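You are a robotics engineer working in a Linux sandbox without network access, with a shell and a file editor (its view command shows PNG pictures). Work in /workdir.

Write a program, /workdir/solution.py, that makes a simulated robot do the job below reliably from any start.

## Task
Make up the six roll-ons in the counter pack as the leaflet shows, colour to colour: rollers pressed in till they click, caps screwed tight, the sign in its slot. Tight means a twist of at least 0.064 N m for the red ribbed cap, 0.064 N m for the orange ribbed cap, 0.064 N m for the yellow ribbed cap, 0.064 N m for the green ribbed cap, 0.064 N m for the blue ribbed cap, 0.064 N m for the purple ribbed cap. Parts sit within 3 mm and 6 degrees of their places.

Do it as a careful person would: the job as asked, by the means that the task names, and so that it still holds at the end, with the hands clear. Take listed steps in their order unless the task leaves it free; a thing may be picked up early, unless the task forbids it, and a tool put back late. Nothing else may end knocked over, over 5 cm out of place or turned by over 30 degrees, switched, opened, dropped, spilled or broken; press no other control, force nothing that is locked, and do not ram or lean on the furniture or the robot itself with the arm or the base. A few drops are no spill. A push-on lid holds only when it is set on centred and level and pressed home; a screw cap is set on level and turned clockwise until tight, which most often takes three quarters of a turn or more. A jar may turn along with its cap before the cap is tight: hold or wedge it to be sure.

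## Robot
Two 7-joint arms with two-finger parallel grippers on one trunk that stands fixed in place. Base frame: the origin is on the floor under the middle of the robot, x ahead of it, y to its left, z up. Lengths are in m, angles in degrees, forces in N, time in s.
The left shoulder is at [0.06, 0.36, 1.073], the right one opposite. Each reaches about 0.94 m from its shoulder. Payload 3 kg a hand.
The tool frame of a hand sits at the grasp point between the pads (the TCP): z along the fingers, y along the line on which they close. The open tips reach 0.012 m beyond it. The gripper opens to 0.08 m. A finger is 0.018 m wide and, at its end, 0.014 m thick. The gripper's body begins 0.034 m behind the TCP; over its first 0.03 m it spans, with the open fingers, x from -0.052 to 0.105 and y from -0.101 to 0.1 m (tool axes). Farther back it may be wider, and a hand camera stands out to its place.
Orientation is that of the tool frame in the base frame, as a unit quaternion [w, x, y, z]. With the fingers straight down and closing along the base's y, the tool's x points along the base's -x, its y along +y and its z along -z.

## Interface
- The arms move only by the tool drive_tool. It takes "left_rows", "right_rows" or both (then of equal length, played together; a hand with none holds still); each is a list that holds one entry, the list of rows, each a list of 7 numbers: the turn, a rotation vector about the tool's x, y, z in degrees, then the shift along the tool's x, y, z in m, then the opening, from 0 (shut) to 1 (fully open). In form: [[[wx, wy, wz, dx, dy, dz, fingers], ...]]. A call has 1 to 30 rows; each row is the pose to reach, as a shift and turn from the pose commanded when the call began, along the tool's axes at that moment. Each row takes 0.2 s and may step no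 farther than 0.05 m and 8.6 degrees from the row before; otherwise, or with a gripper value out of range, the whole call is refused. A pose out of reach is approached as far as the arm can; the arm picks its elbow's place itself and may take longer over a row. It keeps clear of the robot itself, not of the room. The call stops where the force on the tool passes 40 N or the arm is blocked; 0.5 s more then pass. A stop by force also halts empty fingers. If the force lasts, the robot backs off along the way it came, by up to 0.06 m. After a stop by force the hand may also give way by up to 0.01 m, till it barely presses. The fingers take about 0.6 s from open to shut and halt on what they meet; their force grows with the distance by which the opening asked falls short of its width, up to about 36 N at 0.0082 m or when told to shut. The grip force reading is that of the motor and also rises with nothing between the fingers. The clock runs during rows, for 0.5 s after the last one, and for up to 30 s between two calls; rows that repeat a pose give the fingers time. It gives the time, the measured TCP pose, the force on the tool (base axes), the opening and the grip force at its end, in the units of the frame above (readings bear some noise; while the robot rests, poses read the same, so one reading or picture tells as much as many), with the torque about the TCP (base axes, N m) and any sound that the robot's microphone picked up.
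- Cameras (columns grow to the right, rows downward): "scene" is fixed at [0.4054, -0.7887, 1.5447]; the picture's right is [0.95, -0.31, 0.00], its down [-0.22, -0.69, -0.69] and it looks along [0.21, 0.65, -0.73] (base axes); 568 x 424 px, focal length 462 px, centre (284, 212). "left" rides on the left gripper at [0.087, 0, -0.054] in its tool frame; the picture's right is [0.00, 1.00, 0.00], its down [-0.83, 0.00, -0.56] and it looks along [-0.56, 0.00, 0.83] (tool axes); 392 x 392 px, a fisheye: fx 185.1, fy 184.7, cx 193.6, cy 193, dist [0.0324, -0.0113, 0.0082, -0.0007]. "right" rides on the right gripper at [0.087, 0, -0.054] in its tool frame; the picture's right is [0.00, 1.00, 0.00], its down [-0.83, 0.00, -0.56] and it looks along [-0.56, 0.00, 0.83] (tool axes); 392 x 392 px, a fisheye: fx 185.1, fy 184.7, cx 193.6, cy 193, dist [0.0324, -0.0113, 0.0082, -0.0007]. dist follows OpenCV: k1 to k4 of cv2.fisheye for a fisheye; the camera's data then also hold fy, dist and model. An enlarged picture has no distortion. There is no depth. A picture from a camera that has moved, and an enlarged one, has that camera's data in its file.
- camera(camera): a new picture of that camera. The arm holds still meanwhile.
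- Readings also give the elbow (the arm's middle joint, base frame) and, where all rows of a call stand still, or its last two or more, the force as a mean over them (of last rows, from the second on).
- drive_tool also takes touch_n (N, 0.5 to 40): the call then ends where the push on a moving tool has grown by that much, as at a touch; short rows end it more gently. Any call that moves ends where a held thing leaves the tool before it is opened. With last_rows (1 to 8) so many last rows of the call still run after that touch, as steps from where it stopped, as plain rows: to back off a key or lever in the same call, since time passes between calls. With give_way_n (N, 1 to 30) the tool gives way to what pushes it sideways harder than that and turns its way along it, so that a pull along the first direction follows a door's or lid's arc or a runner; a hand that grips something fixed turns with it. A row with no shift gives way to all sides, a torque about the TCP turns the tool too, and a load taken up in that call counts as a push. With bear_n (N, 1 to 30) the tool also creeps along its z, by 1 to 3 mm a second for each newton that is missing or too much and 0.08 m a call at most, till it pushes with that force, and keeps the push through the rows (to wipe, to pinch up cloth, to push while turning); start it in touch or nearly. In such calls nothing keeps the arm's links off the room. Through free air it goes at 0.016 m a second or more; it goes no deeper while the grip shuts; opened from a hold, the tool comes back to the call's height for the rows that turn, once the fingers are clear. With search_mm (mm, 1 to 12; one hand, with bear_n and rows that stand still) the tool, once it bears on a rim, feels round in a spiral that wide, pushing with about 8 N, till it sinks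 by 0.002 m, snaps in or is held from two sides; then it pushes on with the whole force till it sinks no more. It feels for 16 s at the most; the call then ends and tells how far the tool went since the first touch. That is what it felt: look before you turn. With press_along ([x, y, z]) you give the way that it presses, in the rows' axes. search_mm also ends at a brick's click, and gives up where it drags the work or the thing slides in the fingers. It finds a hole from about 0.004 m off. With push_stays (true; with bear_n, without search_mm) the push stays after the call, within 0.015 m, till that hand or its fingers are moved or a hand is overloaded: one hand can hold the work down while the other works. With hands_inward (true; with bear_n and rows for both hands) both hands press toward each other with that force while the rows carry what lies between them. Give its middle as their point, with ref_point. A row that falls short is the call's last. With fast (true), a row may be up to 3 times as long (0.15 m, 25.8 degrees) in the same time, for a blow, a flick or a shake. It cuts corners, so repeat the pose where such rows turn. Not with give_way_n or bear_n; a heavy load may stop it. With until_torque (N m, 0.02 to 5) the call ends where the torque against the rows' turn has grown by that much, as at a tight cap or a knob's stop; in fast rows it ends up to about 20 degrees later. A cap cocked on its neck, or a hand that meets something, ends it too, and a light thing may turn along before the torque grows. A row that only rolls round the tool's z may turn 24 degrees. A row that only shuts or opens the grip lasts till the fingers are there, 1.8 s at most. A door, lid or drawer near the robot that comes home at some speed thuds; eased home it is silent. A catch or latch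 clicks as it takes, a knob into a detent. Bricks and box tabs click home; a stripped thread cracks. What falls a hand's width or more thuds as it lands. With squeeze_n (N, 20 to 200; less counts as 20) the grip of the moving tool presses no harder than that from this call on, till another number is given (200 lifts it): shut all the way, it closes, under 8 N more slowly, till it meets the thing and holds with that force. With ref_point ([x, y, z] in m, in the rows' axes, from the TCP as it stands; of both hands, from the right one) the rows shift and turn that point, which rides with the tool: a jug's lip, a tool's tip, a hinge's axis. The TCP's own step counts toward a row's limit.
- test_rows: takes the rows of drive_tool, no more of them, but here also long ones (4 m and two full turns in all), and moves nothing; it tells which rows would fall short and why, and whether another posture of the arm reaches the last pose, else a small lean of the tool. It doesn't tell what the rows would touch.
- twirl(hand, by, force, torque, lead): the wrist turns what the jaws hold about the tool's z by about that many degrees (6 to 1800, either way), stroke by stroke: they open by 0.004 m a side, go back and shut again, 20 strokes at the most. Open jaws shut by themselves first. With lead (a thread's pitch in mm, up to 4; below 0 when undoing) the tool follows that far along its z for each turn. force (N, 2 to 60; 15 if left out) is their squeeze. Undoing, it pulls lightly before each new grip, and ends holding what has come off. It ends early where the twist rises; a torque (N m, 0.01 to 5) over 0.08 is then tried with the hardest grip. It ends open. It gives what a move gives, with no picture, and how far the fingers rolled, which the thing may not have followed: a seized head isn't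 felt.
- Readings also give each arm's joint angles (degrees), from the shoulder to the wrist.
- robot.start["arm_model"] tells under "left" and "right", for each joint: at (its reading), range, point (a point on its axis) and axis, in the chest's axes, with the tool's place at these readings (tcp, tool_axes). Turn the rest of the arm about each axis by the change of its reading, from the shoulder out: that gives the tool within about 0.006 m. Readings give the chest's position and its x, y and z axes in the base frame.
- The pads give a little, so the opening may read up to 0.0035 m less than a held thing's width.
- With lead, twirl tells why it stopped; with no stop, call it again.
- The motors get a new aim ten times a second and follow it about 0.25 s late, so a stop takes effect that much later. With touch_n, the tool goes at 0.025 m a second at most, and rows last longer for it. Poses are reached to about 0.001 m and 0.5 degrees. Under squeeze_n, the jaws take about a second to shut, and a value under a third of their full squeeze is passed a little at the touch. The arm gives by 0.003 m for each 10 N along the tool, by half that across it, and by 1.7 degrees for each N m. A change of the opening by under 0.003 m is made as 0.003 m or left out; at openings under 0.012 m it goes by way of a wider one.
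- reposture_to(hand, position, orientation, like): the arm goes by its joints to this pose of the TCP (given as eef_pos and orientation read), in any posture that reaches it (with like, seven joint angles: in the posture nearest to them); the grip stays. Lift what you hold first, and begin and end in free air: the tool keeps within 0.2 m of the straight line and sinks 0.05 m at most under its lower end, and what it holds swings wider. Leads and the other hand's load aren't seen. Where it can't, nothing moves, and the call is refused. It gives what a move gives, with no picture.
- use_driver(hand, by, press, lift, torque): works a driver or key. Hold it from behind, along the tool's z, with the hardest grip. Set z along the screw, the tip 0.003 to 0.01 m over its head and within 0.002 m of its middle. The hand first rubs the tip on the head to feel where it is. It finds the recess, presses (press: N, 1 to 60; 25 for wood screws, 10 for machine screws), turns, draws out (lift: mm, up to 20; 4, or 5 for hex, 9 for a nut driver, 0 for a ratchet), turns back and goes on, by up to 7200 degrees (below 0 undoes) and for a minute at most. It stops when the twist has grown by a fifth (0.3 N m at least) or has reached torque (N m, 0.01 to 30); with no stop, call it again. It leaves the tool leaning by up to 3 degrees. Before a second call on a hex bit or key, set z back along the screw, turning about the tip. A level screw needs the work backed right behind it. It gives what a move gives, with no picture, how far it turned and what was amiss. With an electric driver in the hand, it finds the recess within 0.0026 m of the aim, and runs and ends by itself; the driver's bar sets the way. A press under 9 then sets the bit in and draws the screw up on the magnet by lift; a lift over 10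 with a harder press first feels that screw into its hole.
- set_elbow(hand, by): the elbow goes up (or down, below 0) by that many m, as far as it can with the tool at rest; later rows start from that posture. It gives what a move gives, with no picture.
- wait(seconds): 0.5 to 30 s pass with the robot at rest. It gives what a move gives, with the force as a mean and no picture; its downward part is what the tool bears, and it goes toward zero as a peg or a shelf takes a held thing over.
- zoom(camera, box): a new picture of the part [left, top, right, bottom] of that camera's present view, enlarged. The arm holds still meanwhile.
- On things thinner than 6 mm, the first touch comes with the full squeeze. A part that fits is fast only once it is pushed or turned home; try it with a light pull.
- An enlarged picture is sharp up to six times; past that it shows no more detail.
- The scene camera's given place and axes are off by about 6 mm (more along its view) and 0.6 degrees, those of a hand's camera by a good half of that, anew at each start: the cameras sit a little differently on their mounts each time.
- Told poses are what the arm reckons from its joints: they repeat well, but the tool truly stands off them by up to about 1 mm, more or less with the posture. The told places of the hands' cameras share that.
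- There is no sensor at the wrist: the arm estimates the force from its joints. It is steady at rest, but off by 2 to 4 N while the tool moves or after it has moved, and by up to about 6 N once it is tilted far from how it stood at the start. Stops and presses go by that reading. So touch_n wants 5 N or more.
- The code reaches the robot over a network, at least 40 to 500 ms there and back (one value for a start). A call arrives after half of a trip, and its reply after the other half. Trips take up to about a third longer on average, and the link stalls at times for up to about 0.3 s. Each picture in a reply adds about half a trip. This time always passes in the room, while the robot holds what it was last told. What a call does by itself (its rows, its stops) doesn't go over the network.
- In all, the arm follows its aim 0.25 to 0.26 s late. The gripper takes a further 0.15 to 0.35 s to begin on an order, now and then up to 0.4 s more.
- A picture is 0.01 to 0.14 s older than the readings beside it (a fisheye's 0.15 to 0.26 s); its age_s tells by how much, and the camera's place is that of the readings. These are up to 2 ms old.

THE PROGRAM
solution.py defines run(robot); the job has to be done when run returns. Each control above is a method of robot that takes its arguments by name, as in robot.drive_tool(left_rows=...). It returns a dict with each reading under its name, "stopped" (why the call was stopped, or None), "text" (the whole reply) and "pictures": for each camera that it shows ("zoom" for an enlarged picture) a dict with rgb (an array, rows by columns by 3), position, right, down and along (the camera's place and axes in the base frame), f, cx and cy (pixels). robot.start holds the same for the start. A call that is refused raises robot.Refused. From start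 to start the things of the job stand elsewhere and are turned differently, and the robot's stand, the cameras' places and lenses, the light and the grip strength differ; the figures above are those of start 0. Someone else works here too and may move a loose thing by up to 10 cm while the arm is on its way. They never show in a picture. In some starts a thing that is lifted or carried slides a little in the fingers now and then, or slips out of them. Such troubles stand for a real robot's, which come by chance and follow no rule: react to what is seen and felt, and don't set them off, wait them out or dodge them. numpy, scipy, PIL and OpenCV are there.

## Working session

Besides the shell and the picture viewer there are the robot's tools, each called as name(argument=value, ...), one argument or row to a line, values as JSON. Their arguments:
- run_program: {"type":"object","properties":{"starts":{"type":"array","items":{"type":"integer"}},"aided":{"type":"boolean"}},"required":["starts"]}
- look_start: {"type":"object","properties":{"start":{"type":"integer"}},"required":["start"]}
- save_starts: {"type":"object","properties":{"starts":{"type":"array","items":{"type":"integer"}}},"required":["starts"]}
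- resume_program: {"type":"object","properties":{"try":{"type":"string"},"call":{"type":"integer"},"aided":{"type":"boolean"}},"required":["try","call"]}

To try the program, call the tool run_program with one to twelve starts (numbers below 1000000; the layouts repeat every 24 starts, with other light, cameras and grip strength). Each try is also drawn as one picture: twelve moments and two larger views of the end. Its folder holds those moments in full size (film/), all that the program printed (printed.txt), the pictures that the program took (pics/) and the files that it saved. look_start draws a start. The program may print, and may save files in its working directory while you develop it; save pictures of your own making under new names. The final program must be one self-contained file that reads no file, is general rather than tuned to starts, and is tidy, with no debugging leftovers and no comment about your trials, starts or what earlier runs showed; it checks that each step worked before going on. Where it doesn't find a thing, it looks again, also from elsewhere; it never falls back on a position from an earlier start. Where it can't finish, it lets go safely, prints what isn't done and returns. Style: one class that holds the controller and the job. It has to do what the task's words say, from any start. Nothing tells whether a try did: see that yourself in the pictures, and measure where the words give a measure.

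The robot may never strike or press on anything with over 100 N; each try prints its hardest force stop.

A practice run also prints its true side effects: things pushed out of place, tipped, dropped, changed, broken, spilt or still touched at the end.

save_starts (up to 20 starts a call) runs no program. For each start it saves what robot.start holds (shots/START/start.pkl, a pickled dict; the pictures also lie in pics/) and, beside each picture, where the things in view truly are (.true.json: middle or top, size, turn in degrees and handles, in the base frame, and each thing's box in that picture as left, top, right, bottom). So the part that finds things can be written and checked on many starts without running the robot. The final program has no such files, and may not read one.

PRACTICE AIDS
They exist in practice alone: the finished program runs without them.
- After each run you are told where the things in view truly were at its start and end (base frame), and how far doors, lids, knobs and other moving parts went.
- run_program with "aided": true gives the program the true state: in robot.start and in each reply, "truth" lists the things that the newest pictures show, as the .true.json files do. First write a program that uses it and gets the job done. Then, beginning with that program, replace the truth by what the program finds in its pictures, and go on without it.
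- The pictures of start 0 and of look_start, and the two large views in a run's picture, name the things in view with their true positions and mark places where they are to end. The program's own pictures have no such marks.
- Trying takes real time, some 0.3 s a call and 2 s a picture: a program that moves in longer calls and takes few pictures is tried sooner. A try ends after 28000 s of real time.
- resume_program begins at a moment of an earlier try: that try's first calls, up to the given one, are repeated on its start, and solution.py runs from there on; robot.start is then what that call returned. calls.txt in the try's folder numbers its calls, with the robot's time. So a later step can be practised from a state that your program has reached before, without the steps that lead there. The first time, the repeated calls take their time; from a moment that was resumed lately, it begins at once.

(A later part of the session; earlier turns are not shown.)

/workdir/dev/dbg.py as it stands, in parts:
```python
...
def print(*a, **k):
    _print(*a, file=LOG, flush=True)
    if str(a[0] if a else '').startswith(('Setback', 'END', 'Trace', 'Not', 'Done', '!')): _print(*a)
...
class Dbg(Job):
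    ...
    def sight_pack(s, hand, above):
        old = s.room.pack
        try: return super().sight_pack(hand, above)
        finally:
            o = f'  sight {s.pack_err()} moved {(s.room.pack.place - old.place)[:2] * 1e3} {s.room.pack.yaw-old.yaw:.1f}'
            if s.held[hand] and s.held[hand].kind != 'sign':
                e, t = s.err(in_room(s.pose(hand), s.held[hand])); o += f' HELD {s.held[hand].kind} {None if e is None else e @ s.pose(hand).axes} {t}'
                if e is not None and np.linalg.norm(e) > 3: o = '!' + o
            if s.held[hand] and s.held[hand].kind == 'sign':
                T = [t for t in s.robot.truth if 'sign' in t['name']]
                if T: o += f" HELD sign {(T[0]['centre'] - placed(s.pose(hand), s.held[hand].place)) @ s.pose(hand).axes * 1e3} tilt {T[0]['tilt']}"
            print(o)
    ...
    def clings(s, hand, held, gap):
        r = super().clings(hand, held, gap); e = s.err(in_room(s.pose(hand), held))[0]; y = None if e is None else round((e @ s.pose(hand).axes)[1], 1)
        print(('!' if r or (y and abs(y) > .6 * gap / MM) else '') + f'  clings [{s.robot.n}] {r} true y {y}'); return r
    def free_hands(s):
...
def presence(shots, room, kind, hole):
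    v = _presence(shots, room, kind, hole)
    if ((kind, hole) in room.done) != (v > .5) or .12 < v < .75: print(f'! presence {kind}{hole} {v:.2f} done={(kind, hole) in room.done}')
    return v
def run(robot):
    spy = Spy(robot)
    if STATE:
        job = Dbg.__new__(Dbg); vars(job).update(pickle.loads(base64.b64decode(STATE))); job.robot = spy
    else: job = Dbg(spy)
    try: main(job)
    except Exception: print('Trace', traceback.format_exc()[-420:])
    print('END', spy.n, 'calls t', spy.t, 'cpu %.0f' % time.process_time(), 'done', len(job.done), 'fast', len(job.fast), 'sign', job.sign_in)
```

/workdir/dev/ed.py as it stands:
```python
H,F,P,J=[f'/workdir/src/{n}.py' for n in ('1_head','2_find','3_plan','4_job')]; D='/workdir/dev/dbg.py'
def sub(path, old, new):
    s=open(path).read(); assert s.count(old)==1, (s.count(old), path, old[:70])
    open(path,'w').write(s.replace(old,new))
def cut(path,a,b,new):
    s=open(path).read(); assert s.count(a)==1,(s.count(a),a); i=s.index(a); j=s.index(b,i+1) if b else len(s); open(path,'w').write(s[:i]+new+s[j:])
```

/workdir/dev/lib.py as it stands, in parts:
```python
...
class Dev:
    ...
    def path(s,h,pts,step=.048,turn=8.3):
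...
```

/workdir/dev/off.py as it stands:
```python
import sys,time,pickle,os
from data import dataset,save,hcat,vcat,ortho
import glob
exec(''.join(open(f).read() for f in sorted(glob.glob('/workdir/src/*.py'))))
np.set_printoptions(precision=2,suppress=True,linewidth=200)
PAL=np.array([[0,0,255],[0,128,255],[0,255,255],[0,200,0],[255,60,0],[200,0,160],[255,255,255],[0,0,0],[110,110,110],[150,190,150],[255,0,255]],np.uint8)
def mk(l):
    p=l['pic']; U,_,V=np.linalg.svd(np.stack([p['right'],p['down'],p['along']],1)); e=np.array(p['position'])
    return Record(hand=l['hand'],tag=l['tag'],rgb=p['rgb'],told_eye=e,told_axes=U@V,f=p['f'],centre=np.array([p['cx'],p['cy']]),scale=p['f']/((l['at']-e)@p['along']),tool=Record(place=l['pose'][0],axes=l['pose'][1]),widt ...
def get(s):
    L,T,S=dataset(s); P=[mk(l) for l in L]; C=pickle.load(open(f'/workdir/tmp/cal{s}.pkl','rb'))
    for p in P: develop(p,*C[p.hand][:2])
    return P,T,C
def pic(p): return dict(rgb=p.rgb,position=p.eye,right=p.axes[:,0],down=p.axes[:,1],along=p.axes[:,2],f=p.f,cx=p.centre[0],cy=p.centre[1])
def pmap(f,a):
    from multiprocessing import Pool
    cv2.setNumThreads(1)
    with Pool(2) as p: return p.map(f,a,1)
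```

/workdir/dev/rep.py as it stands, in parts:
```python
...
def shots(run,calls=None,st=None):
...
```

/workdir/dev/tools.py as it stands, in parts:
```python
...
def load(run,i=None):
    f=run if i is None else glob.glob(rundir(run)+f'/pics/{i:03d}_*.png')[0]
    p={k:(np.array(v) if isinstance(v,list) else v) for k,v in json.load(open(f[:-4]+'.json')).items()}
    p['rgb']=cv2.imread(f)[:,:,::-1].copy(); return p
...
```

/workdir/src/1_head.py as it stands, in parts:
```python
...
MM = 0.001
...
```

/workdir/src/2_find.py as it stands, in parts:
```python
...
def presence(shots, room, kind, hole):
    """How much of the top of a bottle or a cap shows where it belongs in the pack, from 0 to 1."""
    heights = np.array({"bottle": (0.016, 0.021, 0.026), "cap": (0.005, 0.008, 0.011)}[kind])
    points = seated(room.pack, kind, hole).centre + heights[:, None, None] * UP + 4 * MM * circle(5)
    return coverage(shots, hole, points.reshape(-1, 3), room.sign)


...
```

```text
! presence bottle0 0.68 done=True
! presence bottle3 0.13 done=True
! presence bottle4 0.65 done=True
! presence bottle5 0.37 done=True
Setback: a bottle was not found.
! presence bottle0 0.63 done=True
! presence bottle3 0.13 done=False
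! presence bottle4 0.71 done=True
! presence bottle5 0.34 done=True
Setback: the bottle is not where it was.
Trace   ~~~~~~~^^
  File "solution.py", line 1741, in run
    self.free_hands()
    ~~~~~~~~~~~~~~~^^
  File "solution.py", line 1851, in f
    try: return inner(s, *a, **k)
                ~~~~~^^^^^^^^^^^^
  File "solution.py", line 1835, in free_hands
    if s.setbacks > MAX_SETBACKS: raise Exception('too many setbacks')
                                  ^^^^^^^^^^^^^^^^^^^^^^^^^^^^^^^^^^^^
Exception: too many setbacks

END 1036 calls t 2029.8 cpu 185 done 8 fast 3 sign False

start 6: the program ran to its end; ended at 3313 s after 1646 calls; force stops 0; side effects: none; picture: runs/043_start6/film.png
truly, at the start (base frame, m): counter pack middle [0.814, 0.097, 0.755], turned 147.0 degrees; red slim bottle middle [0.811, 0.377, 0.778], turned 23.0 degrees; orange slim bottle middle [0.642, 0.428, 0.778], turned -108.0 degrees; yellow slim bottle middle [0.707, 0.237, 0.75], turned 171.0 degrees; green slim bottle middle [0.628, 0.361, 0.778], turned -59.0 degrees; blue slim bottle middle [0.776, 0.29, 0.778], turned 56.0 degrees; purple slim bottle middle [0.651, 0.319, 0.778], turned -105.0 degrees; black sign middle [0.857, 0.387, 0.805], turned -98.0 degrees; roller plug middle [0.744, -0.117, 0.747], turned -25.0 degrees; red ribbed cap middle [0.782, -0.293, 0.757], turned -57.0 degrees; roller plug middle [0.74, -0.418, 0.747], turned 96.0 degrees; orange ribbed cap middle [0.636, -0.28, 0.757], turned 167.0 degrees; roller plug middle [0.841, -0.225, 0.753], turned -64.0 degrees; yellow ribbed cap middle [0.649, -0.337, 0.757], turned 146.0 degrees; roller plug middle [0.776, -0.17, 0.753], turned -88.0 degrees; green ribbed cap middle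 [0.859, -0.333, 0.757], turned -135.0 degrees
truly, at the end (base frame, m): counter pack middle [0.69, 0.035, 0.755], turned 149.0 degrees; red slim bottle middle [0.736, -0.009, 0.778], turned -148.0 degrees; orange slim bottle middle [0.683, 0.023, 0.778], turned 102.0 degrees; yellow slim bottle middle [0.63, 0.056, 0.778], turned 158.0 degrees; green slim bottle middle [0.763, 0.034, 0.778], turned 121.0 degrees; blue slim bottle middle [0.709, 0.066, 0.778], turned -87.0 degrees; purple slim bottle middle [0.656, 0.098, 0.778], turned 114.0 degrees; black sign middle [0.858, 0.387, 0.805], turned -98.0 degrees; roller plug middle [0.683, 0.023, 0.813], turned -146.0 degrees; red ribbed cap middle [0.736, -0.009, 0.814], turned -7.0 degrees; roller plug middle [0.736, -0.009, 0.813], turned -37.0 degrees; orange ribbed cap middle [0.548, -0.281, 0.757], turned -13.0 degrees; roller plug middle [0.63, 0.056, 0.813], turned -6.0 degrees; yellow ribbed cap middle [0.63, 0.056, 0.814], turned -70.0 degrees; roller plug middle [0.763, 0.034, 0.813], turned -5.0 degrees; green ribbed cap middle [0.763, 0.034, 0.814], turned -8.0 degrees
! presence bottle0 0.16 done=False
! presence bottle1 0.17 done=False
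! presence bottle2 0.15 done=False
! presence bottle3 0.29 done=False
! presence bottle4 0.21 done=False
! presence cap1 0.15 done=False
!  sight pack err [-0.5 -0.5] 0.1 moved [0.2 0.1] -0.0 HELD plug [ 2.4 -0.1 -2.1] tilt 1 (est 0)
! presence bottle0 0.62 done=True
! presence bottle1 0.64 done=True
! presence bottle2 0.71 done=True
! presence bottle3 0.43 done=True
! presence cap4 0.14 done=False
!  clings [986] True true y 7.0
Setback: the cap slipped out of the fingers.
! presence bottle1 0.66 done=True
! presence bottle2 0.73 done=True
! presence bottle4 0.62 done=True
! presence bottle5 0.49 done=True
Setback: a cap was not found.
! presence bottle1 0.65 done=True
Setback: a cap was not found.
! presence bottle1 0.66 done=True
Setback: a cap was not found.
! presence bottle1 0.64 done=True
Setback: a cap was not found.
Trace   ~~~~~~~^^
  File "solution.py", line 1741, in run
    self.free_hands()
    ~~~~~~~~~~~~~~~^^
  File "solution.py", line 1851, in f
    try: return inner(s, *a, **k)
                ~~~~~^^^^^^^^^^^^
  File "solution.py", line 1835, in free_hands
    if s.setbacks > MAX_SETBACKS: raise Exception('too many setbacks')
                                  ^^^^^^^^^^^^^^^^^^^^^^^^^^^^^^^^^^^^
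Exception: too many setbacks

END 1646 calls t 3310.9 cpu 142 done 17 fast 11 sign False

start 8: the program ran to its end; ended at 3031 s after 1590 calls; force stops 0; side effects: none; picture: runs/043_start8/film.png
truly, at the start (base frame, m): counter pack middle [0.726, 0.095, 0.755], turned -66.0 degrees; red slim bottle middle [0.73, 0.559, 0.778], turned 108.0 degrees; orange slim bottle middle [0.756, 0.458, 0.778], turned -100.0 degrees; yellow slim bottle middle [0.616, 0.56, 0.778], turned 18.0 degrees; green slim bottle middle [0.557, 0.392, 0.756], turned -7.0 degrees; blue slim bottle middle [0.872, 0.435, 0.75], turned 80.0 degrees; purple slim bottle middle [0.801, 0.55, 0.778], turned 159.0 degrees; black sign middle [0.786, 0.441, 0.805], turned -98.0 degrees; roller plug middle [0.689, -0.29, 0.753], turned -94.0 degrees; red ribbed cap middle [0.807, -0.267, 0.757], turned 114.0 degrees; roller plug middle [0.563, -0.337, 0.747], turned 69.0 degrees; orange ribbed cap middle [0.659, -0.077, 0.757], turned -162.0 degrees; roller plug middle [0.544, -0.209, 0.747], turned -143.0 degrees; yellow ribbed cap middle [0.784, -0.085, 0.757], turned -91.0 degrees; roller plug middle [0.593, -0.17, 0.753], turned -64.0 degrees; green ribbed cap middle [0.719, -0.326, 0.75], turned -171.0 degrees
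truly, at the end (base frame, m): counter pack middle [0.65, 0.083, 0.755], turned -66.0 degrees; red slim bottle middle [0.638, 0.145, 0.778], turned -33.0 degrees; orange slim bottle middle [0.663, 0.089, 0.778], turned 86.0 degrees; yellow slim bottle middle [0.688, 0.032, 0.778], turned -135.0 degrees; green slim bottle middle [0.592, 0.126, 0.778], turned 12.0 degrees; blue slim bottle middle [0.618, 0.069, 0.778], turned -167.0 degrees; purple slim bottle middle [0.642, 0.012, 0.778], turned -156.0 degrees; black sign middle [0.694, 0.103, 0.807], turned -66.0 degrees; roller plug middle [0.592, 0.126, 0.813], turned -52.0 degrees; red ribbed cap middle [0.638, 0.145, 0.814], turned -125.0 degrees; roller plug middle [0.688, 0.032, 0.813], turned 141.0 degrees; orange ribbed cap middle [0.663, 0.089, 0.814], turned -39.0 degrees; roller plug middle [0.642, 0.012, 0.813], turned -2.0 degrees; yellow ribbed cap middle [0.688, 0.032, 0.814], turned -11.0 degrees; roller plug middle [0.618, 0.069, 0.813], turned 10.0 degrees; green ribbed cap middle [0.592, 0.126, 0.814], turned -8.0 degrees
! presence bottle0 0.21 done=False
! presence cap2 0.14 done=False
!  sight pack err [0.  0.4] 0.1 moved [-0.7 -1.1] -0.2 HELD bottle [-1.2 -1.1 -2.6] tilt 0 (est 0)
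! presence bottle0 0.71 done=True
! presence bottle3 0.57 done=True
! presence cap1 0.18 done=False
! presence cap2 0.16 done=False
! presence cap3 0.13 done=False
Setback: the cap slipped out of the fingers.
! presence bottle0 0.45 done=True
! presence bottle3 0.38 done=True
! presence bottle4 0.73 done=True
! presence bottle5 0.63 done=True
!  clings [1265] True true y -4.7
!  clings [1269] True true y 2.4
!  clings [1273] True true y -4.7
!  clings [1392] True true y None
!  clings [1396] True true y None
!  clings [1400] True true y None
! presence bottle3 0.70 done=True
! presence cap3 0.67 done=True
Done.
END 1590 calls t 3031.3 cpu 157 done 18 fast 12 sign True

start 9: the program ran to its end; ended at 1796 s after 926 calls; force stops 0; side effects: ro roller is still touched; picture: runs/043_start9/film.png
truly, at the start (base frame, m): counter pack middle [0.791, 0.166, 0.755], turned -11.0 degrees; red slim bottle middle [0.716, 0.543, 0.778], turned -151.0 degrees; orange slim bottle middle [0.63, 0.445, 0.778], turned 167.0 degrees; yellow slim bottle middle [0.887, 0.287, 0.772], turned 26.0 degrees; green slim bottle middle [0.596, 0.365, 0.772], turned -33.0 degrees; blue slim bottle middle [0.665, 0.548, 0.756], turned 90.0 degrees; purple slim bottle middle [0.654, 0.342, 0.778], turned -97.0 degrees; black sign middle [0.851, 0.435, 0.805], turned -90.0 degrees; roller plug middle [0.774, -0.262, 0.753], turned 83.0 degrees; red ribbed cap middle [0.595, -0.155, 0.75], turned 123.0 degrees; roller plug middle [0.614, -0.033, 0.747], turned -13.0 degrees; orange ribbed cap middle [0.803, -0.009, 0.751], turned 56.0 degrees; roller plug middle [0.635, -0.148, 0.753], turned -15.0 degrees; yellow ribbed cap middle [0.684, -0.065, 0.757],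 turned -66.0 degrees; roller plug middle [0.861, -0.025, 0.747], turned 157.0 degrees; green ribbed cap middle [0.783, -0.1, 0.757], turned -63.0 degrees
truly, at the end (base frame, m): counter pack middle [0.695, 0.08, 0.755], turned -12.0 degrees; red slim bottle middle [0.637, 0.107, 0.778], turned 59.0 degrees; orange slim bottle middle [0.698, 0.094, 0.778], turned 22.0 degrees; yellow slim bottle middle [0.759, 0.081, 0.778], turned 86.0 degrees; green slim bottle middle [0.627, 0.057, 0.778], turned 177.0 degrees; blue slim bottle middle [0.688, 0.045, 0.778], turned -136.0 degrees; purple slim bottle middle [0.748, 0.032, 0.778], turned -148.0 degrees; black sign middle [0.851, 0.435, 0.805], turned -90.0 degrees; roller plug middle [0.688, 0.045, 0.813], turned 37.0 degrees; red ribbed cap middle [0.595, -0.155, 0.75], turned 123.0 degrees; roller plug middle [0.698, 0.094, 0.813], turned 11.0 degrees; orange ribbed cap middle [0.803, -0.009, 0.751], turned 56.0 degrees; roller plug middle [0.627, 0.057, 0.813], turned 12.0 degrees; yellow ribbed cap middle [0.684, -0.065, 0.757], turned -66.0 degrees; roller plug middle [0.861, -0.025, 0.747], turned 157.0 degrees; green ribbed cap middle [0.783, -0.1, 0.757], turned -63.0 degrees
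! presence bottle0 0.26 done=False
! presence bottle1 0.35 done=False
! presence bottle2 0.44 done=False
! presence bottle3 0.13 done=False
! presence bottle4 0.17 done=False
! presence bottle5 0.19 done=False
! presence cap0 0.20 done=False
! presence cap1 0.21 done=False
! presence cap4 0.20 done=False
Setback: the plug has moved.
! presence bottle5 0.68 done=True
! presence cap1 0.21 done=False
! presence cap2 0.14 done=False
Setback: the plug slipped out of the fingers.
! presence bottle2 0.73 done=True
! presence bottle3 0.62 done=True
! presence bottle4 0.72 done=True
! presence bottle5 0.67 done=True
! presence cap0 0.18 done=False
! presence cap1 0.19 done=False
Setback: the plug does not click into the orange bottle.
! presence bottle2 0.74 done=True
! presence bottle3 0.62 done=True
! presence bottle4 0.75 done=True
! presence bottle5 0.71 done=True
! presence cap0 0.15 done=False
Setback: the plug does not click into the orange bottle.
! presence bottle1 0.75 done=True
! presence bottle2 0.73 done=True
! presence bottle3 0.63 done=True
! presence bottle5 0.70 done=True
! presence cap0 0.20 done=False
Setback: the plug does not click into the orange bottle.
Trace   ~~~~~~~^^
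  File "solution.py", line 1741, in run
    self.free_hands()
    ~~~~~~~~~~~~~~~^^
  File "solution.py", line 1851, in f
    try: return inner(s, *a, **k)
                ~~~~~^^^^^^^^^^^^
  File "solution.py", line 1835, in free_hands
    if s.setbacks > MAX_SETBACKS: raise Exception('too many setbacks')
                                  ^^^^^^^^^^^^^^^^^^^^^^^^^^^^^^^^^^^^
Exception: too many setbacks

END 926 calls t 1795.5 cpu 131 done 11 fast 4 sign False

start 11: the program ran to its end; ended at 1276 s after 610 calls; force stops 0; side effects: ro left is still touched; picture: runs/043_start11/film.png
truly, at the start (base frame, m): counter pack middle [0.689, 0.195, 0.755], turned -174.0 degrees; red slim bottle middle [0.784, 0.6, 0.778], turned -129.0 degrees; orange slim bottle middle [0.862, 0.399, 0.772], turned -170.0 degrees; yellow slim bottle middle [0.862, 0.452, 0.772], turned 23.0 degrees; green slim bottle middle [0.604, 0.553, 0.756], turned -174.0 degrees; blue slim bottle middle [0.758, 0.515, 0.778], turned -173.0 degrees; purple slim bottle middle [0.578, 0.346, 0.782], turned 99.0 degrees; black sign middle [0.79, 0.485, 0.805], turned -87.0 degrees; roller plug middle [0.609, -0.124, 0.753], turned -98.0 degrees; red ribbed cap middle [0.7, -0.284, 0.75], turned -131.0 degrees; roller plug middle [0.68, 0.019, 0.747], turned 123.0 degrees; orange ribbed cap middle [0.744, -0.021, 0.757], turned -105.0 degrees; roller plug middle [0.696, -0.021, 0.753], turned -1.0 degrees; yellow ribbed cap middle [0.873, -0.02, 0.75], turned -171.0 degrees; roller plug middle [0.754, 0.017, 0.747], turned 79.0 degrees; green ribbed cap middle [0.741, -0.073, 0.757], turned -43.0 degrees
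truly, at the end (base frame, m): counter pack middle [0.626, 0.106, 0.755], turned -175.0 degrees; red slim bottle middle [0.689, 0.096, 0.778], turned 156.0 degrees; orange slim bottle middle [0.627, 0.091, 0.778], turned -170.0 degrees; yellow slim bottle middle [0.566, 0.087, 0.778], turned 61.0 degrees; green slim bottle middle [0.515, 0.548, 0.756], turned -175.0 degrees; blue slim bottle middle [0.622, 0.141, 0.778], turned 41.0 degrees; purple slim bottle middle [0.561, 0.136, 0.778], turned 102.0 degrees; black sign middle [0.701, 0.48, 0.805], turned -87.0 degrees; roller plug middle [0.609, -0.124, 0.753], turned -98.0 degrees; red ribbed cap middle [0.7, -0.284, 0.75], turned -131.0 degrees; roller plug middle [0.68, 0.019, 0.747], turned 123.0 degrees; orange ribbed cap middle [0.744, -0.021, 0.757], turned -105.0 degrees; roller plug middle [0.696, -0.021, 0.753], turned -1.0 degrees; yellow ribbed cap middle [0.873, -0.02, 0.75], turned -171.0 degrees; roller plug middle [0.754, 0.017, 0.747], turned 79.0 degrees; green ribbed cap middle [0.741, -0.073, 0.757], turned -43.0 degrees
! presence bottle0 0.29 done=False
! presence bottle1 0.23 done=False
! presence bottle2 0.21 done=False
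! presence bottle3 0.30 done=False
! presence bottle4 0.30 done=False
! presence bottle5 0.21 done=False
! presence cap2 0.21 done=False
! presence cap5 0.16 done=False
! presence bottle2 0.20 done=False
! presence bottle4 0.62 done=True
! presence bottle5 0.64 done=True
! presence cap0 0.18 done=False
! presence cap1 0.20 done=False
! presence cap5 0.18 done=False
Setback: the fingers met something beside the bottle.
! presence bottle4 0.60 done=True
! presence bottle5 0.60 done=True
! presence cap0 0.26 done=False
! presence cap1 0.22 done=False
! presence cap2 0.17 done=False
! presence cap4 0.12 done=False
Setback: the fingers met something beside the bottle.
! presence bottle3 0.13 done=False
! presence bottle4 0.62 done=True
! presence bottle5 0.60 done=True
! presence cap0 0.23 done=False
! presence cap1 0.22 done=False
! presence cap2 0.22 done=False
Setback: the fingers met something beside the bottle.
! presence bottle4 0.63 done=True
! presence bottle5 0.58 done=True
! presence cap0 0.22 done=False
! presence cap1 0.25 done=False
! presence cap2 0.18 done=False
Setback: the fingers met something beside the bottle.
! presence bottle4 0.57 done=True
! presence bottle5 0.55 done=True
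! presence cap0 0.25 done=False
! presence cap1 0.22 done=False
! presence cap2 0.18 done=False
Setback: the fingers met something beside the bottle.
Trace   ~~~~~~~^^
  File "solution.py", line 1741, in run
    self.free_hands()
    ~~~~~~~~~~~~~~~^^
  File "solution.py", line 1851, in f
    try: return inner(s, *a, **k)
                ~~~~~^^^^^^^^^^^^
  File "solution.py", line 1835, in free_hands
    if s.setbacks > MAX_SETBACKS: raise Exception('too many setbacks')
                                  ^^^^^^^^^^^^^^^^^^^^^^^^^^^^^^^^^^^^
Exception: too many setbacks

END 610 calls t 1275.9 cpu 184 done 5 fast 0 sign False

start 12: the program ran to its end; ended at 1236 s after 708 calls; force stops 1, the hardest at 40 N; side effects: none; picture: runs/043_start12/film.png
truly, at the start (base frame, m): counter pack middle [0.768, 0.142, 0.755], turned 167.0 degrees; red slim bottle middle [0.862, 0.426, 0.772], turned 135.0 degrees; orange slim bottle middle [0.574, 0.29, 0.772], turned 22.0 degrees; yellow slim bottle middle [0.757, 0.551, 0.778], turned 132.0 degrees; green slim bottle middle [0.682, 0.46, 0.778], turned -171.0 degrees; blue slim bottle middle [0.628, 0.257, 0.75], turned 12.0 degrees; purple slim bottle middle [0.777, 0.289, 0.772], turned 119.0 degrees; black sign middle [0.801, 0.435, 0.805], turned -90.0 degrees; roller plug middle [0.773, -0.227, 0.753], turned -22.0 degrees; red ribbed cap middle [0.619, -0.097, 0.757], turned 119.0 degrees; roller plug middle [0.811, -0.031, 0.747], turned 89.0 degrees; orange ribbed cap middle [0.794, -0.124, 0.757], turned 133.0 degrees; roller plug middle [0.625, -0.176, 0.753], turned -78.0 degrees; yellow ribbed cap middle [0.754, -0.022, 0.75], turned 148.0 degrees; roller plug middle [0.859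, -0.087, 0.753], turned -126.0 degrees; green ribbed cap middle [0.617, -0.268, 0.757], turned -101.0 degrees
truly, at the end (base frame, m): counter pack middle [0.63, 0.057, 0.755], turned 168.0 degrees; red slim bottle middle [0.687, 0.03, 0.778], turned 164.0 degrees; orange slim bottle middle [0.627, 0.043, 0.778], turned -128.0 degrees; yellow slim bottle middle [0.567, 0.055, 0.778], turned 22.0 degrees; green slim bottle middle [0.697, 0.079, 0.778], turned 9.0 degrees; blue slim bottle middle [0.637, 0.092, 0.778], turned -4.0 degrees; purple slim bottle middle [0.576, 0.104, 0.778], turned -46.0 degrees; black sign middle [0.712, 0.435, 0.805], turned -90.0 degrees; roller plug middle [0.769, -0.223, 0.753], turned -35.0 degrees; red ribbed cap middle [0.619, -0.097, 0.757], turned 119.0 degrees; roller plug middle [0.811, -0.031, 0.747], turned 89.0 degrees; orange ribbed cap middle [0.794, -0.124, 0.757], turned 133.0 degrees; roller plug middle [0.687, 0.03, 0.813], turned 12.0 degrees; yellow ribbed cap middle [0.754, -0.022, 0.75], turned 148.0 degrees; roller plug middle [0.859, -0.087, 0.753], turned -126.0 degrees; green ribbed cap middle [0.617, -0.268, 0.757], turned -101.0 degrees
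! presence bottle0 0.21 done=False
! presence bottle1 0.16 done=False
! presence bottle2 0.25 done=False
! presence bottle3 0.25 done=False
! presence bottle4 0.25 done=False
! presence bottle5 0.28 done=False
! presence cap1 0.16 done=False
! presence cap4 0.17 done=False
! presence cap2 0.13 done=False
! presence cap3 0.13 done=False
! presence cap4 0.15 done=False
Setback: the grip on the plug reads 13.5 mm.
! presence bottle0 0.73 done=True
! presence cap2 0.17 done=False
! presence cap4 0.14 done=False
! presence cap5 0.16 done=False
Setback: the grip on the plug reads 12.9 mm.
! presence bottle0 0.67 done=True
! presence cap2 0.15 done=False
! presence cap4 0.16 done=False
! presence cap5 0.15 done=False
Setback: the grip on the plug reads 12.9 mm.
! presence bottle0 0.71 done=True
! presence cap2 0.13 done=False
! presence cap5 0.13 done=False
Setback: the grip on the plug reads 12.9 mm.
! presence bottle0 0.70 done=True
! presence cap2 0.15 done=False
! presence cap4 0.16 done=False
! presence cap5 0.12 done=False
Setback: the grip on the plug reads 12.9 mm.
Trace   ~~~~~~~^^
  File "solution.py", line 1741, in run
    self.free_hands()
    ~~~~~~~~~~~~~~~^^
  File "solution.py", line 1851, in f
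    try: return inner(s, *a, **k)
                ~~~~~^^^^^^^^^^^^
  File "solution.py", line 1835, in free_hands
    if s.setbacks > MAX_SETBACKS: raise Exception('too many setbacks')
                                  ^^^^^^^^^^^^^^^^^^^^^^^^^^^^^^^^^^^^
Exception: too many setbacks

END 708 calls t 1235.7 cpu 179 done 7 fast 1 sign False

start 13: the program ran to its end; ended at 3570 s after 1773 calls; force stops 0; side effects: none; picture: runs/043_start13/film.png
truly, at the start (base frame, m): counter pack middle [0.652, -0.034, 0.755], turned -54.0 degrees; red slim bottle middle [0.755, 0.107, 0.75], turned 178.0 degrees; orange slim bottle middle [0.796, 0.394, 0.778], turned -103.0 degrees; yellow slim bottle middle [0.659, 0.429, 0.772], turned -35.0 degrees; green slim bottle middle [0.619, 0.272, 0.778], turned 63.0 degrees; blue slim bottle middle [0.849, 0.299, 0.778], turned 84.0 degrees; purple slim bottle middle [0.84, 0.217, 0.778], turned -42.0 degrees; black sign middle [0.816, 0.281, 0.805], turned -89.0 degrees; roller plug middle [0.766, -0.556, 0.747], turned -101.0 degrees; red ribbed cap middle [0.743, -0.212, 0.756], turned -156.0 degrees; roller plug middle [0.568, -0.334, 0.753], turned -19.0 degrees; orange ribbed cap middle [0.731, -0.275, 0.757], turned 27.0 degrees; yellow ribbed cap middle [0.598, -0.364, 0.757], turned 10.0 degrees; roller plug middle [0.859, -0.458, 0.747], turned 77.0 degrees; green ribbed cap middle [0.819, -0.372, 0.756], turned 176.0 degrees; roller plug middle [0.594, -0.485, 0.747], turned 5.0 degrees
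truly, at the end (base frame, m): counter pack middle [0.654, -0.039, 0.755], turned -53.0 degrees; red slim bottle middle [0.627, 0.019, 0.778], turned 96.0 degrees; orange slim bottle middle [0.665, -0.03, 0.778], turned -161.0 degrees; yellow slim bottle middle [0.703, -0.079, 0.778], turned 178.0 degrees; green slim bottle middle [0.588, -0.011, 0.778], turned -86.0 degrees; blue slim bottle middle [0.625, -0.061, 0.778], turned 80.0 degrees; purple slim bottle middle [0.663, -0.11, 0.778], turned -50.0 degrees; black sign middle [0.692, -0.01, 0.807], turned -53.0 degrees; roller plug middle [0.703, -0.079, 0.813], turned -142.0 degrees; red ribbed cap middle [0.627, 0.019, 0.814], turned 14.0 degrees; roller plug middle [0.627, 0.019, 0.813], turned -82.0 degrees; orange ribbed cap middle [0.665, -0.03, 0.814], turned -45.0 degrees; yellow ribbed cap middle [0.703, -0.079, 0.814], turned 130.0 degrees; green ribbed cap middle [0.588, -0.011, 0.814], turned 14.0 degrees; roller plug middle [0.663, -0.11, 0.813], turned -162.0 degrees; blue ribbed cap middle [0.625, -0.061, 0.814], turned -51.0 degrees
! presence bottle0 0.16 done=False
! presence bottle3 0.12 done=False
! presence cap1 0.17 done=False
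! presence cap2 0.16 done=False
Setback: the plug has moved.
! presence bottle5 0.43 done=True
! presence cap1 0.18 done=False
! presence cap2 0.21 done=False
!  clings [775] False true y 4.0
Setback: the cap does not go in.
! presence bottle0 0.70 done=True
! presence bottle1 0.72 done=True
! presence bottle2 0.71 done=True
! presence bottle3 0.53 done=True
! presence bottle4 0.68 done=True
! presence bottle5 0.43 done=True
!  clings [1412] True true y None
!  clings [1416] True true y None
!  clings [1420] True true y None
!  clings [1515] True true y None
Done.
END 1773 calls t 3570.1 cpu 199 done 18 fast 12 sign True

start 14: the program ran to its end; ended at 3507 s after 1857 calls; force stops 0; side effects: none; picture: runs/043_start14/film.png
truly, at the start (base frame, m): counter pack middle [0.661, 0.105, 0.755], turned 30.0 degrees; red slim bottle middle [0.818, 0.301, 0.772], turned -51.0 degrees; orange slim bottle middle [0.653, 0.446, 0.778], turned 108.0 degrees; yellow slim bottle middle [0.544, 0.462, 0.75], turned 88.0 degrees; green slim bottle middle [0.845, 0.462, 0.777], turned 141.0 degrees; blue slim bottle middle [0.854, 0.409, 0.778], turned 34.0 degrees; purple slim bottle middle [0.647, 0.531, 0.778], turned 113.0 degrees; black sign middle [0.821, 0.461, 0.805], turned -90.0 degrees; roller plug middle [0.6, -0.22, 0.753], turned 21.0 degrees; red ribbed cap middle [0.814, -0.153, 0.757], turned 135.0 degrees; roller plug middle [0.71, -0.073, 0.753], turned -19.0 degrees; orange ribbed cap middle [0.642, -0.333, 0.75], turned -30.0 degrees; roller plug middle [0.615, -0.026, 0.747], turned 160.0 degrees; yellow ribbed cap middle [0.832, -0.319, 0.751], turned -96.0 degrees; roller plug middle [0.691, -0.284, 0.753], turned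 37.0 degrees; green ribbed cap middle [0.6, -0.162, 0.757], turned -98.0 degrees
truly, at the end (base frame, m): counter pack middle [0.632, 0.076, 0.755], turned 30.0 degrees; red slim bottle middle [0.571, 0.057, 0.778], turned -158.0 degrees; orange slim bottle middle [0.624, 0.088, 0.778], turned -52.0 degrees; yellow slim bottle middle [0.678, 0.119, 0.778], turned -56.0 degrees; green slim bottle middle [0.595, 0.014, 0.778], turned -126.0 degrees; blue slim bottle middle [0.649, 0.045, 0.778], turned -159.0 degrees; purple slim bottle middle [0.703, 0.075, 0.778], turned -52.0 degrees; black sign middle [0.607, 0.119, 0.807], turned 30.0 degrees; roller plug middle [0.649, 0.045, 0.813], turned -61.0 degrees; red ribbed cap middle [0.571, 0.057, 0.814], turned -14.0 degrees; roller plug middle [0.571, 0.057, 0.813], turned 8.0 degrees; orange ribbed cap middle [0.624, 0.088, 0.814], turned -9.0 degrees; roller plug middle [0.678, 0.119, 0.813], turned 4.0 degrees; yellow ribbed cap middle [0.678, 0.119, 0.814], turned 24.0 degrees; roller plug middle [0.703, 0.075, 0.813], turned -16.0 degrees; green ribbed cap middle [0.595, 0.014, 0.814], turned 81.0 degrees
! presence bottle0 0.15 done=False
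! presence bottle2 0.19 done=False
Setback: the bottle has moved.
! presence bottle5 0.60 done=True
! presence bottle5 0.59 done=True
! presence cap1 0.24 done=False
! presence cap2 0.25 done=False
Setback: the plug is not where it was.
! presence bottle3 0.46 done=True
! presence bottle5 0.61 done=True
! presence cap1 0.23 done=False
! presence cap2 0.32 done=False
! presence bottle0 0.72 done=True
! presence bottle1 0.67 done=True
! presence bottle3 0.46 done=True
! presence bottle4 0.58 done=True
! presence bottle5 0.40 done=True
! presence cap2 0.30 done=False
! presence bottle0 0.69 done=True
! presence bottle0 0.73 done=True
! presence bottle0 0.70 done=True
Done.
END 1857 calls t 3506.9 cpu 223 done 18 fast 12 sign True

start 17: the program ran to its end; ended at 1019 s after 537 calls; force stops 1, the hardest at 40 N; side effects: none; picture: runs/043_start17/film.png
truly, at the start (base frame, m): counter pack middle [0.781, 0.227, 0.755], turned -176.0 degrees; red slim bottle middle [0.746, 0.56, 0.778], turned -83.0 degrees; orange slim bottle middle [0.573, 0.356, 0.782], turned -67.0 degrees; yellow slim bottle middle [0.682, 0.63, 0.772], turned 172.0 degrees; green slim bottle middle [0.766, 0.374, 0.778], turned 10.0 degrees; blue slim bottle middle [0.588, 0.464, 0.778], turned -174.0 degrees; purple slim bottle middle [0.75, 0.519, 0.778], turned 175.0 degrees; black sign middle [0.801, 0.485, 0.805], turned -90.0 degrees; roller plug middle [0.656, -0.089, 0.753], turned 74.0 degrees; red ribbed cap middle [0.712, 0.006, 0.756], turned 167.0 degrees; roller plug middle [0.694, -0.243, 0.747], turned -4.0 degrees; orange ribbed cap middle [0.6, -0.223, 0.756], turned -91.0 degrees; roller plug middle [0.587, -0.07, 0.753], turned -14.0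 degrees; yellow ribbed cap middle [0.857, -0.208, 0.75], turned -60.0 degrees; roller plug middle [0.606, -0.133, 0.753], turned -4.0 degrees; green ribbed cap middle [0.659, 0.001, 0.757], turned 136.0 degrees
truly, at the end (base frame, m): counter pack middle [0.622, 0.111, 0.755], turned -176.0 degrees; red slim bottle middle [0.685, 0.101, 0.778], turned 172.0 degrees; orange slim bottle middle [0.624, 0.097, 0.778], turned 45.0 degrees; yellow slim bottle middle [0.562, 0.092, 0.778], turned 21.0 degrees; green slim bottle middle [0.681, 0.152, 0.778], turned -44.0 degrees; blue slim bottle middle [0.619, 0.147, 0.778], turned -134.0 degrees; purple slim bottle middle [0.558, 0.142, 0.778], turned 135.0 degrees; black sign middle [0.711, 0.485, 0.805], turned -90.0 degrees; roller plug middle [0.656, -0.089, 0.753], turned 74.0 degrees; red ribbed cap middle [0.712, 0.006, 0.756], turned 167.0 degrees; roller plug middle [0.694, -0.243, 0.747], turned -4.0 degrees; orange ribbed cap middle [0.6, -0.223, 0.756], turned -91.0 degrees; roller plug middle [0.587, -0.07, 0.753], turned -14.0 degrees; yellow ribbed cap middle [0.857, -0.208, 0.75], turned -60.0 degrees; roller plug middle [0.606, -0.133, 0.753], turned -4.0 degrees; green ribbed cap middle [0.659, 0.001, 0.757], turned 136.0 degrees
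! presence bottle0 0.24 done=False
! presence bottle1 0.33 done=False
! presence bottle2 0.40 done=False
! presence bottle3 0.20 done=False
! presence bottle4 0.30 done=False
! presence bottle5 0.37 done=False
! presence cap0 0.18 done=False
! presence cap1 0.13 done=False
! presence cap2 0.13 done=False
Setback: the plug is not where it was.
! presence bottle5 0.51 done=True
! presence cap0 0.28 done=False
! presence cap1 0.22 done=False
! presence cap2 0.23 done=False
! presence cap3 0.13 done=False
! presence cap4 0.15 done=False
! presence cap5 0.16 done=False
Setback: there is no way to grasp a plug.
! presence bottle3 0.72 done=True
! presence bottle5 0.53 done=True
! presence cap0 0.25 done=False
! presence cap1 0.23 done=False
! presence cap2 0.17 done=False
! presence cap3 0.13 done=False
! presence cap4 0.18 done=False
! presence cap5 0.13 done=False
Setback: the plug is not where it was.
! presence bottle5 0.53 done=True
! presence cap0 0.28 done=False
! presence cap1 0.25 done=False
! presence cap2 0.22 done=False
! presence cap3 0.17 done=False
! presence cap4 0.17 done=False
! presence cap5 0.18 done=False
! presence bottle5 0.60 done=True
! presence cap0 0.23 done=False
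! presence cap1 0.22 done=False
! presence cap2 0.22 done=False
! presence cap3 0.20 done=False
! presence cap4 0.26 done=False
! presence cap5 0.13 done=False
Trace oose[0]) if loose else self.advance(missing[0]) if missing else self.take_sign()
                                         ~~~~~~~~~~~~^^^^^^^^^^^^
  File "solution.py", line 1851, in f
    try: return inner(s, *a, **k)
                ~~~~~^^^^^^^^^^^^
  File "solution.py", line 1839, in advance
    if s.idle > 6: raise Exception('no progress')
                   ^^^^^^^^^^^^^^^^^^^^^^^^^^^^^^
Exception: no progress

END 537 calls t 1018.2 cpu 164 done 6 fast 0 sign False
```

```bash
cd /workdir
python3 - <<'E'
import sys; sys.path.insert(0,'/workdir/dev')
from ed import *
sub(D,"print(f'! presence","print(f'  presence")
sub(D,"print(('!' if r or (y and abs(y) > .6 * gap / MM) else '') + f'  clings","print(('!' if not r and (y and abs(y) > .8 * gap / MM) else '') + f'  clings")
sub(D,"    except Exception: print('Trace', traceback.format_exc()[-420:])","    except Exception as e: print('Trace', e if type(e) is Exception else traceback.format_exc()[-420:])")
sub(D,"np.linalg.norm(e) > 3: o = '!' + o","np.linalg.norm(e) > 4: o = '!' + o")
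E
for s in 0 1 3 5 6 8 9 11 12 13 14 17; do echo == $s; grep -v presence runs/043_start$s/log.txt | grep -B4 "^Setback" | grep -E "pick|INSP|Setback|set_down|hand_over|heard" | cut -c1-135 | sed 's/ c[0-9]* q[-0-9,]*//' | head -9; done
```

```text
== 0
== 1
== 3
  INSP plug q0.57 vote 1.00 err [-1.1 -0.8 -0.2] tilt 90 (est 90)
[537 t1136] pick right hand over m1.0 plugNone [ 666.1 -314.2  753.2] yaw32 lean0
Setback: the grip on the plug reads 12.8 mm.
  INSP cap q0.50 vote 0.30 err [-3.2  3.9 -3. ] tilt 90 (est 0)
[1168 t2459] pick right direct m1.0 cap3 [ 654.2 -138.9  760. ] yaw-65 lean0
Setback: the grip on the cap reads 0.0 mm.
*[1270 t2611] hand_over right
Setback: the cap slipped out of the fingers.
== 5
  INSP plug q0.58 vote 1.00 err [ 0.   0.9 -0.2] tilt 90 (est 90)
[400 t838] pick right fetch m-0.3 plugNone [568.  -27.9 747.2] yaw33 lean10
Setback: the fingers met something beside the plug.
Setback: the plug is not where it was.
  INSP plug q0.58 vote 1.00 err [ 1.4  0.8 -0.2] tilt 90 (est 90)
[899 t1836] pick right fetch m-2.1 plugNone [723.6 -64.8 753.2] yaw31 lean0
Setback: the plug has moved.
Setback: a bottle was not found.
Setback: the bottle is not where it was.
== 6
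Setback: the cap slipped out of the fingers.
Setback: a cap was not found.
Setback: a cap was not found.
Setback: a cap was not found.
Setback: a cap was not found.
== 8
*[970 t1906] hand_over right
Setback: the cap slipped out of the fingers.
== 9
  INSP plug q0.70 vote 1.00 err [ 0.2 -0.7 -0.2] tilt 90 (est 90)
[322 t678] pick right hand over m1.0 plugNone [ 773.8 -261.3  753.2] yaw-60 lean0
Setback: the plug has moved.
*[620 t1285] hand_over right
Setback: the plug slipped out of the fingers.
Setback: the plug does not click into the orange bottle.
Setback: the plug does not click into the orange bottle.
Setback: the plug does not click into the orange bottle.
== 11
  INSP bottle q0.63 vote 1.00 err [ 0.7 -0.3  0.1] tilt 90 (est 90)
[303 t704] pick left fetch m-1.8 bottle3 [514.3 548.3 755.9] yaw-61 lean0
Setback: the fingers met something beside the bottle.
  INSP bottle q0.64 vote 1.00 err [ 0.8 -0.4  0.1] tilt 90 (est 90)
[378 t844] pick left fetch m-1.8 bottle3 [514.2 548.4 755.9] yaw-61 lean0
Setback: the fingers met something beside the bottle.
  INSP bottle q0.69 vote 1.00 err [ 0.4 -0.4 -0.5] tilt 90 (est 93)
[453 t985] pick left fetch m-0.8 bottle3 [514.6 548.4 756.5] yaw-63 lean16
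Setback: the fingers met something beside the bottle.
== 12
  INSP plug q0.47 vote 1.00 err [ 0.1 -0.8 -0.2] tilt 90 (est 90)
[398 t778] pick right hand over m1.0 plugNone [ 772.9 -226.2  753.2] yaw-6 lean0
Setback: the grip on the plug reads 13.5 mm.
  INSP plug q0.48 vote 1.00 err [ 0.6 -0.6 -0.2] tilt 90 (est 90)
[473 t887] pick right hand over m1.0 plugNone [ 771.4 -225.4  753.2] yaw6 lean0
Setback: the grip on the plug reads 12.9 mm.
  INSP plug q0.47 vote 1.00 err [ 1.3 -1.5 -0.2] tilt 90 (est 90)
[549 t1004] pick right hand over m1.0 plugNone [ 770.7 -224.5  753.2] yaw-2 lean0
Setback: the grip on the plug reads 12.9 mm.
== 13
  INSP plug q0.75 vote 1.00 err [-0.6  0.9 -0.2] tilt 90 (est 90)
[427 t867] pick right hand over m0.3 plugNone [ 766.6 -556.9  747.2] yaw138 lean0
Setback: the plug has moved.
Setback: the cap does not go in.
== 14
  INSP bottle q0.83 vote 1.00 err [ 0.1 -0.3  0.1] tilt 90 (est 90)
[226 t444] pick left hand over m0.8 bottle2 [582.9 260.3 749.9] yaw-125 lean0
Setback: the bottle has moved.
   [517] heard: snap
Setback: the plug is not where it was.
== 17
Setback: the plug is not where it was.
  INSP plug q0.65 vote 1.00 err None no truth
Setback: there is no way to grasp a plug.
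Setback: the plug is not where it was.
```

```bash
cd /workdir && f(){ grep -v presence runs/043_start$1/log.txt | grep -m1 -B$3 -A$4 "$2" | cut -c1-150 | sed 's/ c[0-9]* q[-0-9,]*//'; echo; }; f 3 "slipped" 7 1; f 8 "slipped" 7 1; f 6 slipped 4 1; f 9 slipped 9 1; f 9 "not click" 18 0
```

```text
*[1258 t2587] advance cap
  INSP cap q0.80 vote -0.09 err [-0.8  1.9 -0.5] tilt 90 (est 90)
[1262 t2597] pick right hand over m1.0 cap3 [ 791.8 -199.9  756.5] yaw-58 lean0
  touch [1268] short 0.8 z 760.5 F[-0.8  0.  -0.7]
  grip 19.7 F[-1.1  0.8 -1.5]
*[1270 t2611] hand_over right
   [1271] stopped in row 18 (right hand): the held thing left the tool; the commanded pose is now the measured one
Setback: the cap slipped out of the fingers.
*[1271 t2616] free_hands

*[955 t1873] advance cap
  INSP cap q0.93 vote -0.10 err None no truth
[962 t1891] pick right hand over m-0.3 cap5 [ 824.9 -142.6  756.5] yaw-138 lean10
  touch [968] short 0.9 z 764.3 F[ 0.8 -1.5 -0.1]
  grip 19.8 F[ 0.9 -1.4 -0.1]
*[970 t1906] hand_over right
   [971] stopped in row 12 (right hand): the held thing left the tool; the commanded pose is now the measured one
Setback: the cap slipped out of the fingers.
*[971 t1909] free_hands

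  clings [1042] False true y None
*[1047 t2223] put_in right 4
   [1048] stopped in row 8 (right hand): the held thing left the tool; the commanded pose is now the measured one
  sight pack err [ 0.2 -2.3] -0.9 moved [0. 0.] 0.0
Setback: the cap slipped out of the fingers.
*[1048 t2225] free_hands

[601 t1249] set_down right
  touch [605] short 0.4 z 760.3 F[-2.1  1.3  0.9]
*[608 t1261] advance plug
  INSP plug q0.58 vote 1.00 err [-0.6 -0.2 -0.2] tilt 90 (est 90)
[612 t1270] pick right hand over m1.0 plugNone [ 791.6 -219.8  753.2] yaw22 lean0
  touch [618] short 0.4 z 759.8 F[-1.6  1.5  1.4]
  grip 8.5 F[-1.6  1.5  1.5]
*[620 t1285] hand_over right
   [622] stopped in row 6 (right hand): the held thing left the tool; the commanded pose is now the measured one
Setback: the plug slipped out of the fingers.
*[622 t1290] free_hands

[709 t1422] pick right hand over m1.0 plugNone [ 672.6 -359.2  747.2] yaw-46 lean0
  touch [716] short 0.3 z 753.9 F[-1.3  1.3  0.4]
  grip 8.7 F[-1.1  1.3  1. ]
*[718 t1438] hand_over right
  touch [728] short 0.7 z 840.4 F[ 0.9 -2.5  3.5]
  grip 13.1 F[-2.7 -3.8  4. ]
*[736 t1482] put_in left 1
  sight pack err [0.1 0.1] 0.4 moved [ 0.3 -0.4] 0.0 HELD plug [-1.8  0.1 -0.4] tilt 4 (est 0)
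  touch [742] short 14.4 z 830.9 F[2.1 0.5 3.4]
   [743] the left tool went since the first touch: [-0.0035, -0.0023, -0.0064] | stopped in row 2 (left hand): it sank and bears again, or is held fro
  bear [743] 10 search at [692.   91.4 824.2] F[ 1.6 -1.1  6.4] op 13.1
  touch [744] short 6.5 z 822.9 F[ 0.7 -0.7  2.7]
*[747 t1517] secure plug 1
  sight pack err [0.3 0. ] -0.2 moved [2.8 0. ] -0.4
  touch [754] short 6.9 z 835.8 F[ 2.5 -0.6  2.4]
  bear [756] 25  at [697.5  94.1 835.9] F[ 1.1 -2.7  4.2] op 0.0
  bear [758] 30  at [698.1  94.  835.8] F[ 2.  -0.6  6.4] op 0.0
  touch [763] short 6.9 z 835.9 F[ 0.6 -1.8  3.3]
Setback: the plug does not click into the orange bottle.
```

```bash
cd /workdir && grep "\[743\]\|\[744\]\|\[745\]" runs/043_start9/log.txt | cut -c1-300; python3 - <<'E'
import glob,re,numpy as np
pre=[];post=[];cap=[];cap0=[]
for f in sorted(glob.glob('/workdir/runs/043_*/log.txt')):
    L=open(f).read().split('\n'); o=[]
    for i,l in enumerate(L):
        if 'secure plug' in l:
            t=[x for x in L[i+1:i+6] if 'touch [' in x]; b=[x for x in L[i+1:i+7] if 'bear [' in x]
            if t and b: o.append('%.1f>%.1f%s'%(float(re.search(r'z ([\d.]+)',t[0])[1])-835,float(re.search(r'at \[([^\]]*)',b[0])[1].split()[2])-835,'' if any('snap' in x for x in L[i+1:i+6]) else '?'))
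    print(f.split('/')[-2][4:],' '.join(o), '| searches',sum('search at' in l for l in L))
E
python3 - <<'E'
import pickle,glob
f=open('/workdir/runs/043_start9/shots.pkl','rb')
while True:
    try: n,d,m,w,T=pickle.load(f)
    except EOFError: break
    if 735<n<770: print(n,[(t['centre'],t['tilt']) for t in T if 'plug' in t['name'] and t['centre'][2]>.8 and abs(t['centre'][0]-.697)<.012 and t['centre'][1]>.08])
E
```

```text
   [743] the left tool went since the first touch: [-0.0035, -0.0023, -0.0064] | stopped in row 2 (left hand): it sank and bears again, or is held from two sides; the commanded pose is now the measured one
  bear [743] 10 search at [692.   91.4 824.2] F[ 1.6 -1.1  6.4] op 13.1
  touch [744] short 6.5 z 822.9 F[ 0.7 -0.7  2.7]
start0 1.9>0.5 2.0>0.8 1.4>0.3 2.0>0.8 1.9>0.6 2.0>0.9 | searches 2
start1 1.5>0.3 1.4>0.4 1.3>0.3 1.6>0.3 1.5>0.2 1.5>1.2 | searches 2
start11  | searches 1
start12 1.0>-0.1 | searches 0
start13 1.4>0.2 1.4>-0.1 1.7>0.3 1.3>0.4 1.6>0.3 1.5>0.3 | searches 4
start14 2.1>0.8 2.2>0.7 1.8>0.8 2.1>0.9 1.9>1.0 1.9>0.6 | searches 0
start17  | searches 0
start3 1.8>0.4 1.8>0.3 1.9>0.6 1.8>0.6 1.9>0.6 1.6>0.5 | searches 1
start5 2.0>0.5 2.2>0.7 2.1>1.1 2.0>0.8 | searches 4
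start6 1.9>0.2 1.7>0.4 1.8>0.4 1.6>0.6 1.8>0.5 2.0>0.6 | searches 4
start8 2.1>0.9 2.0>0.7 2.1>1.1 2.3>1.2 2.1>0.6 2.1>0.8 | searches 0
start9 1.8>0.7 1.9>0.9 2.2>0.7 1.9>0.8 0.8>0.9? 0.9>1.1? 0.7>0.5? | searches 3
738 [([0.697, 0.094, 0.875], 4)]
749 [([0.698, 0.094, 0.813], 0)]
```

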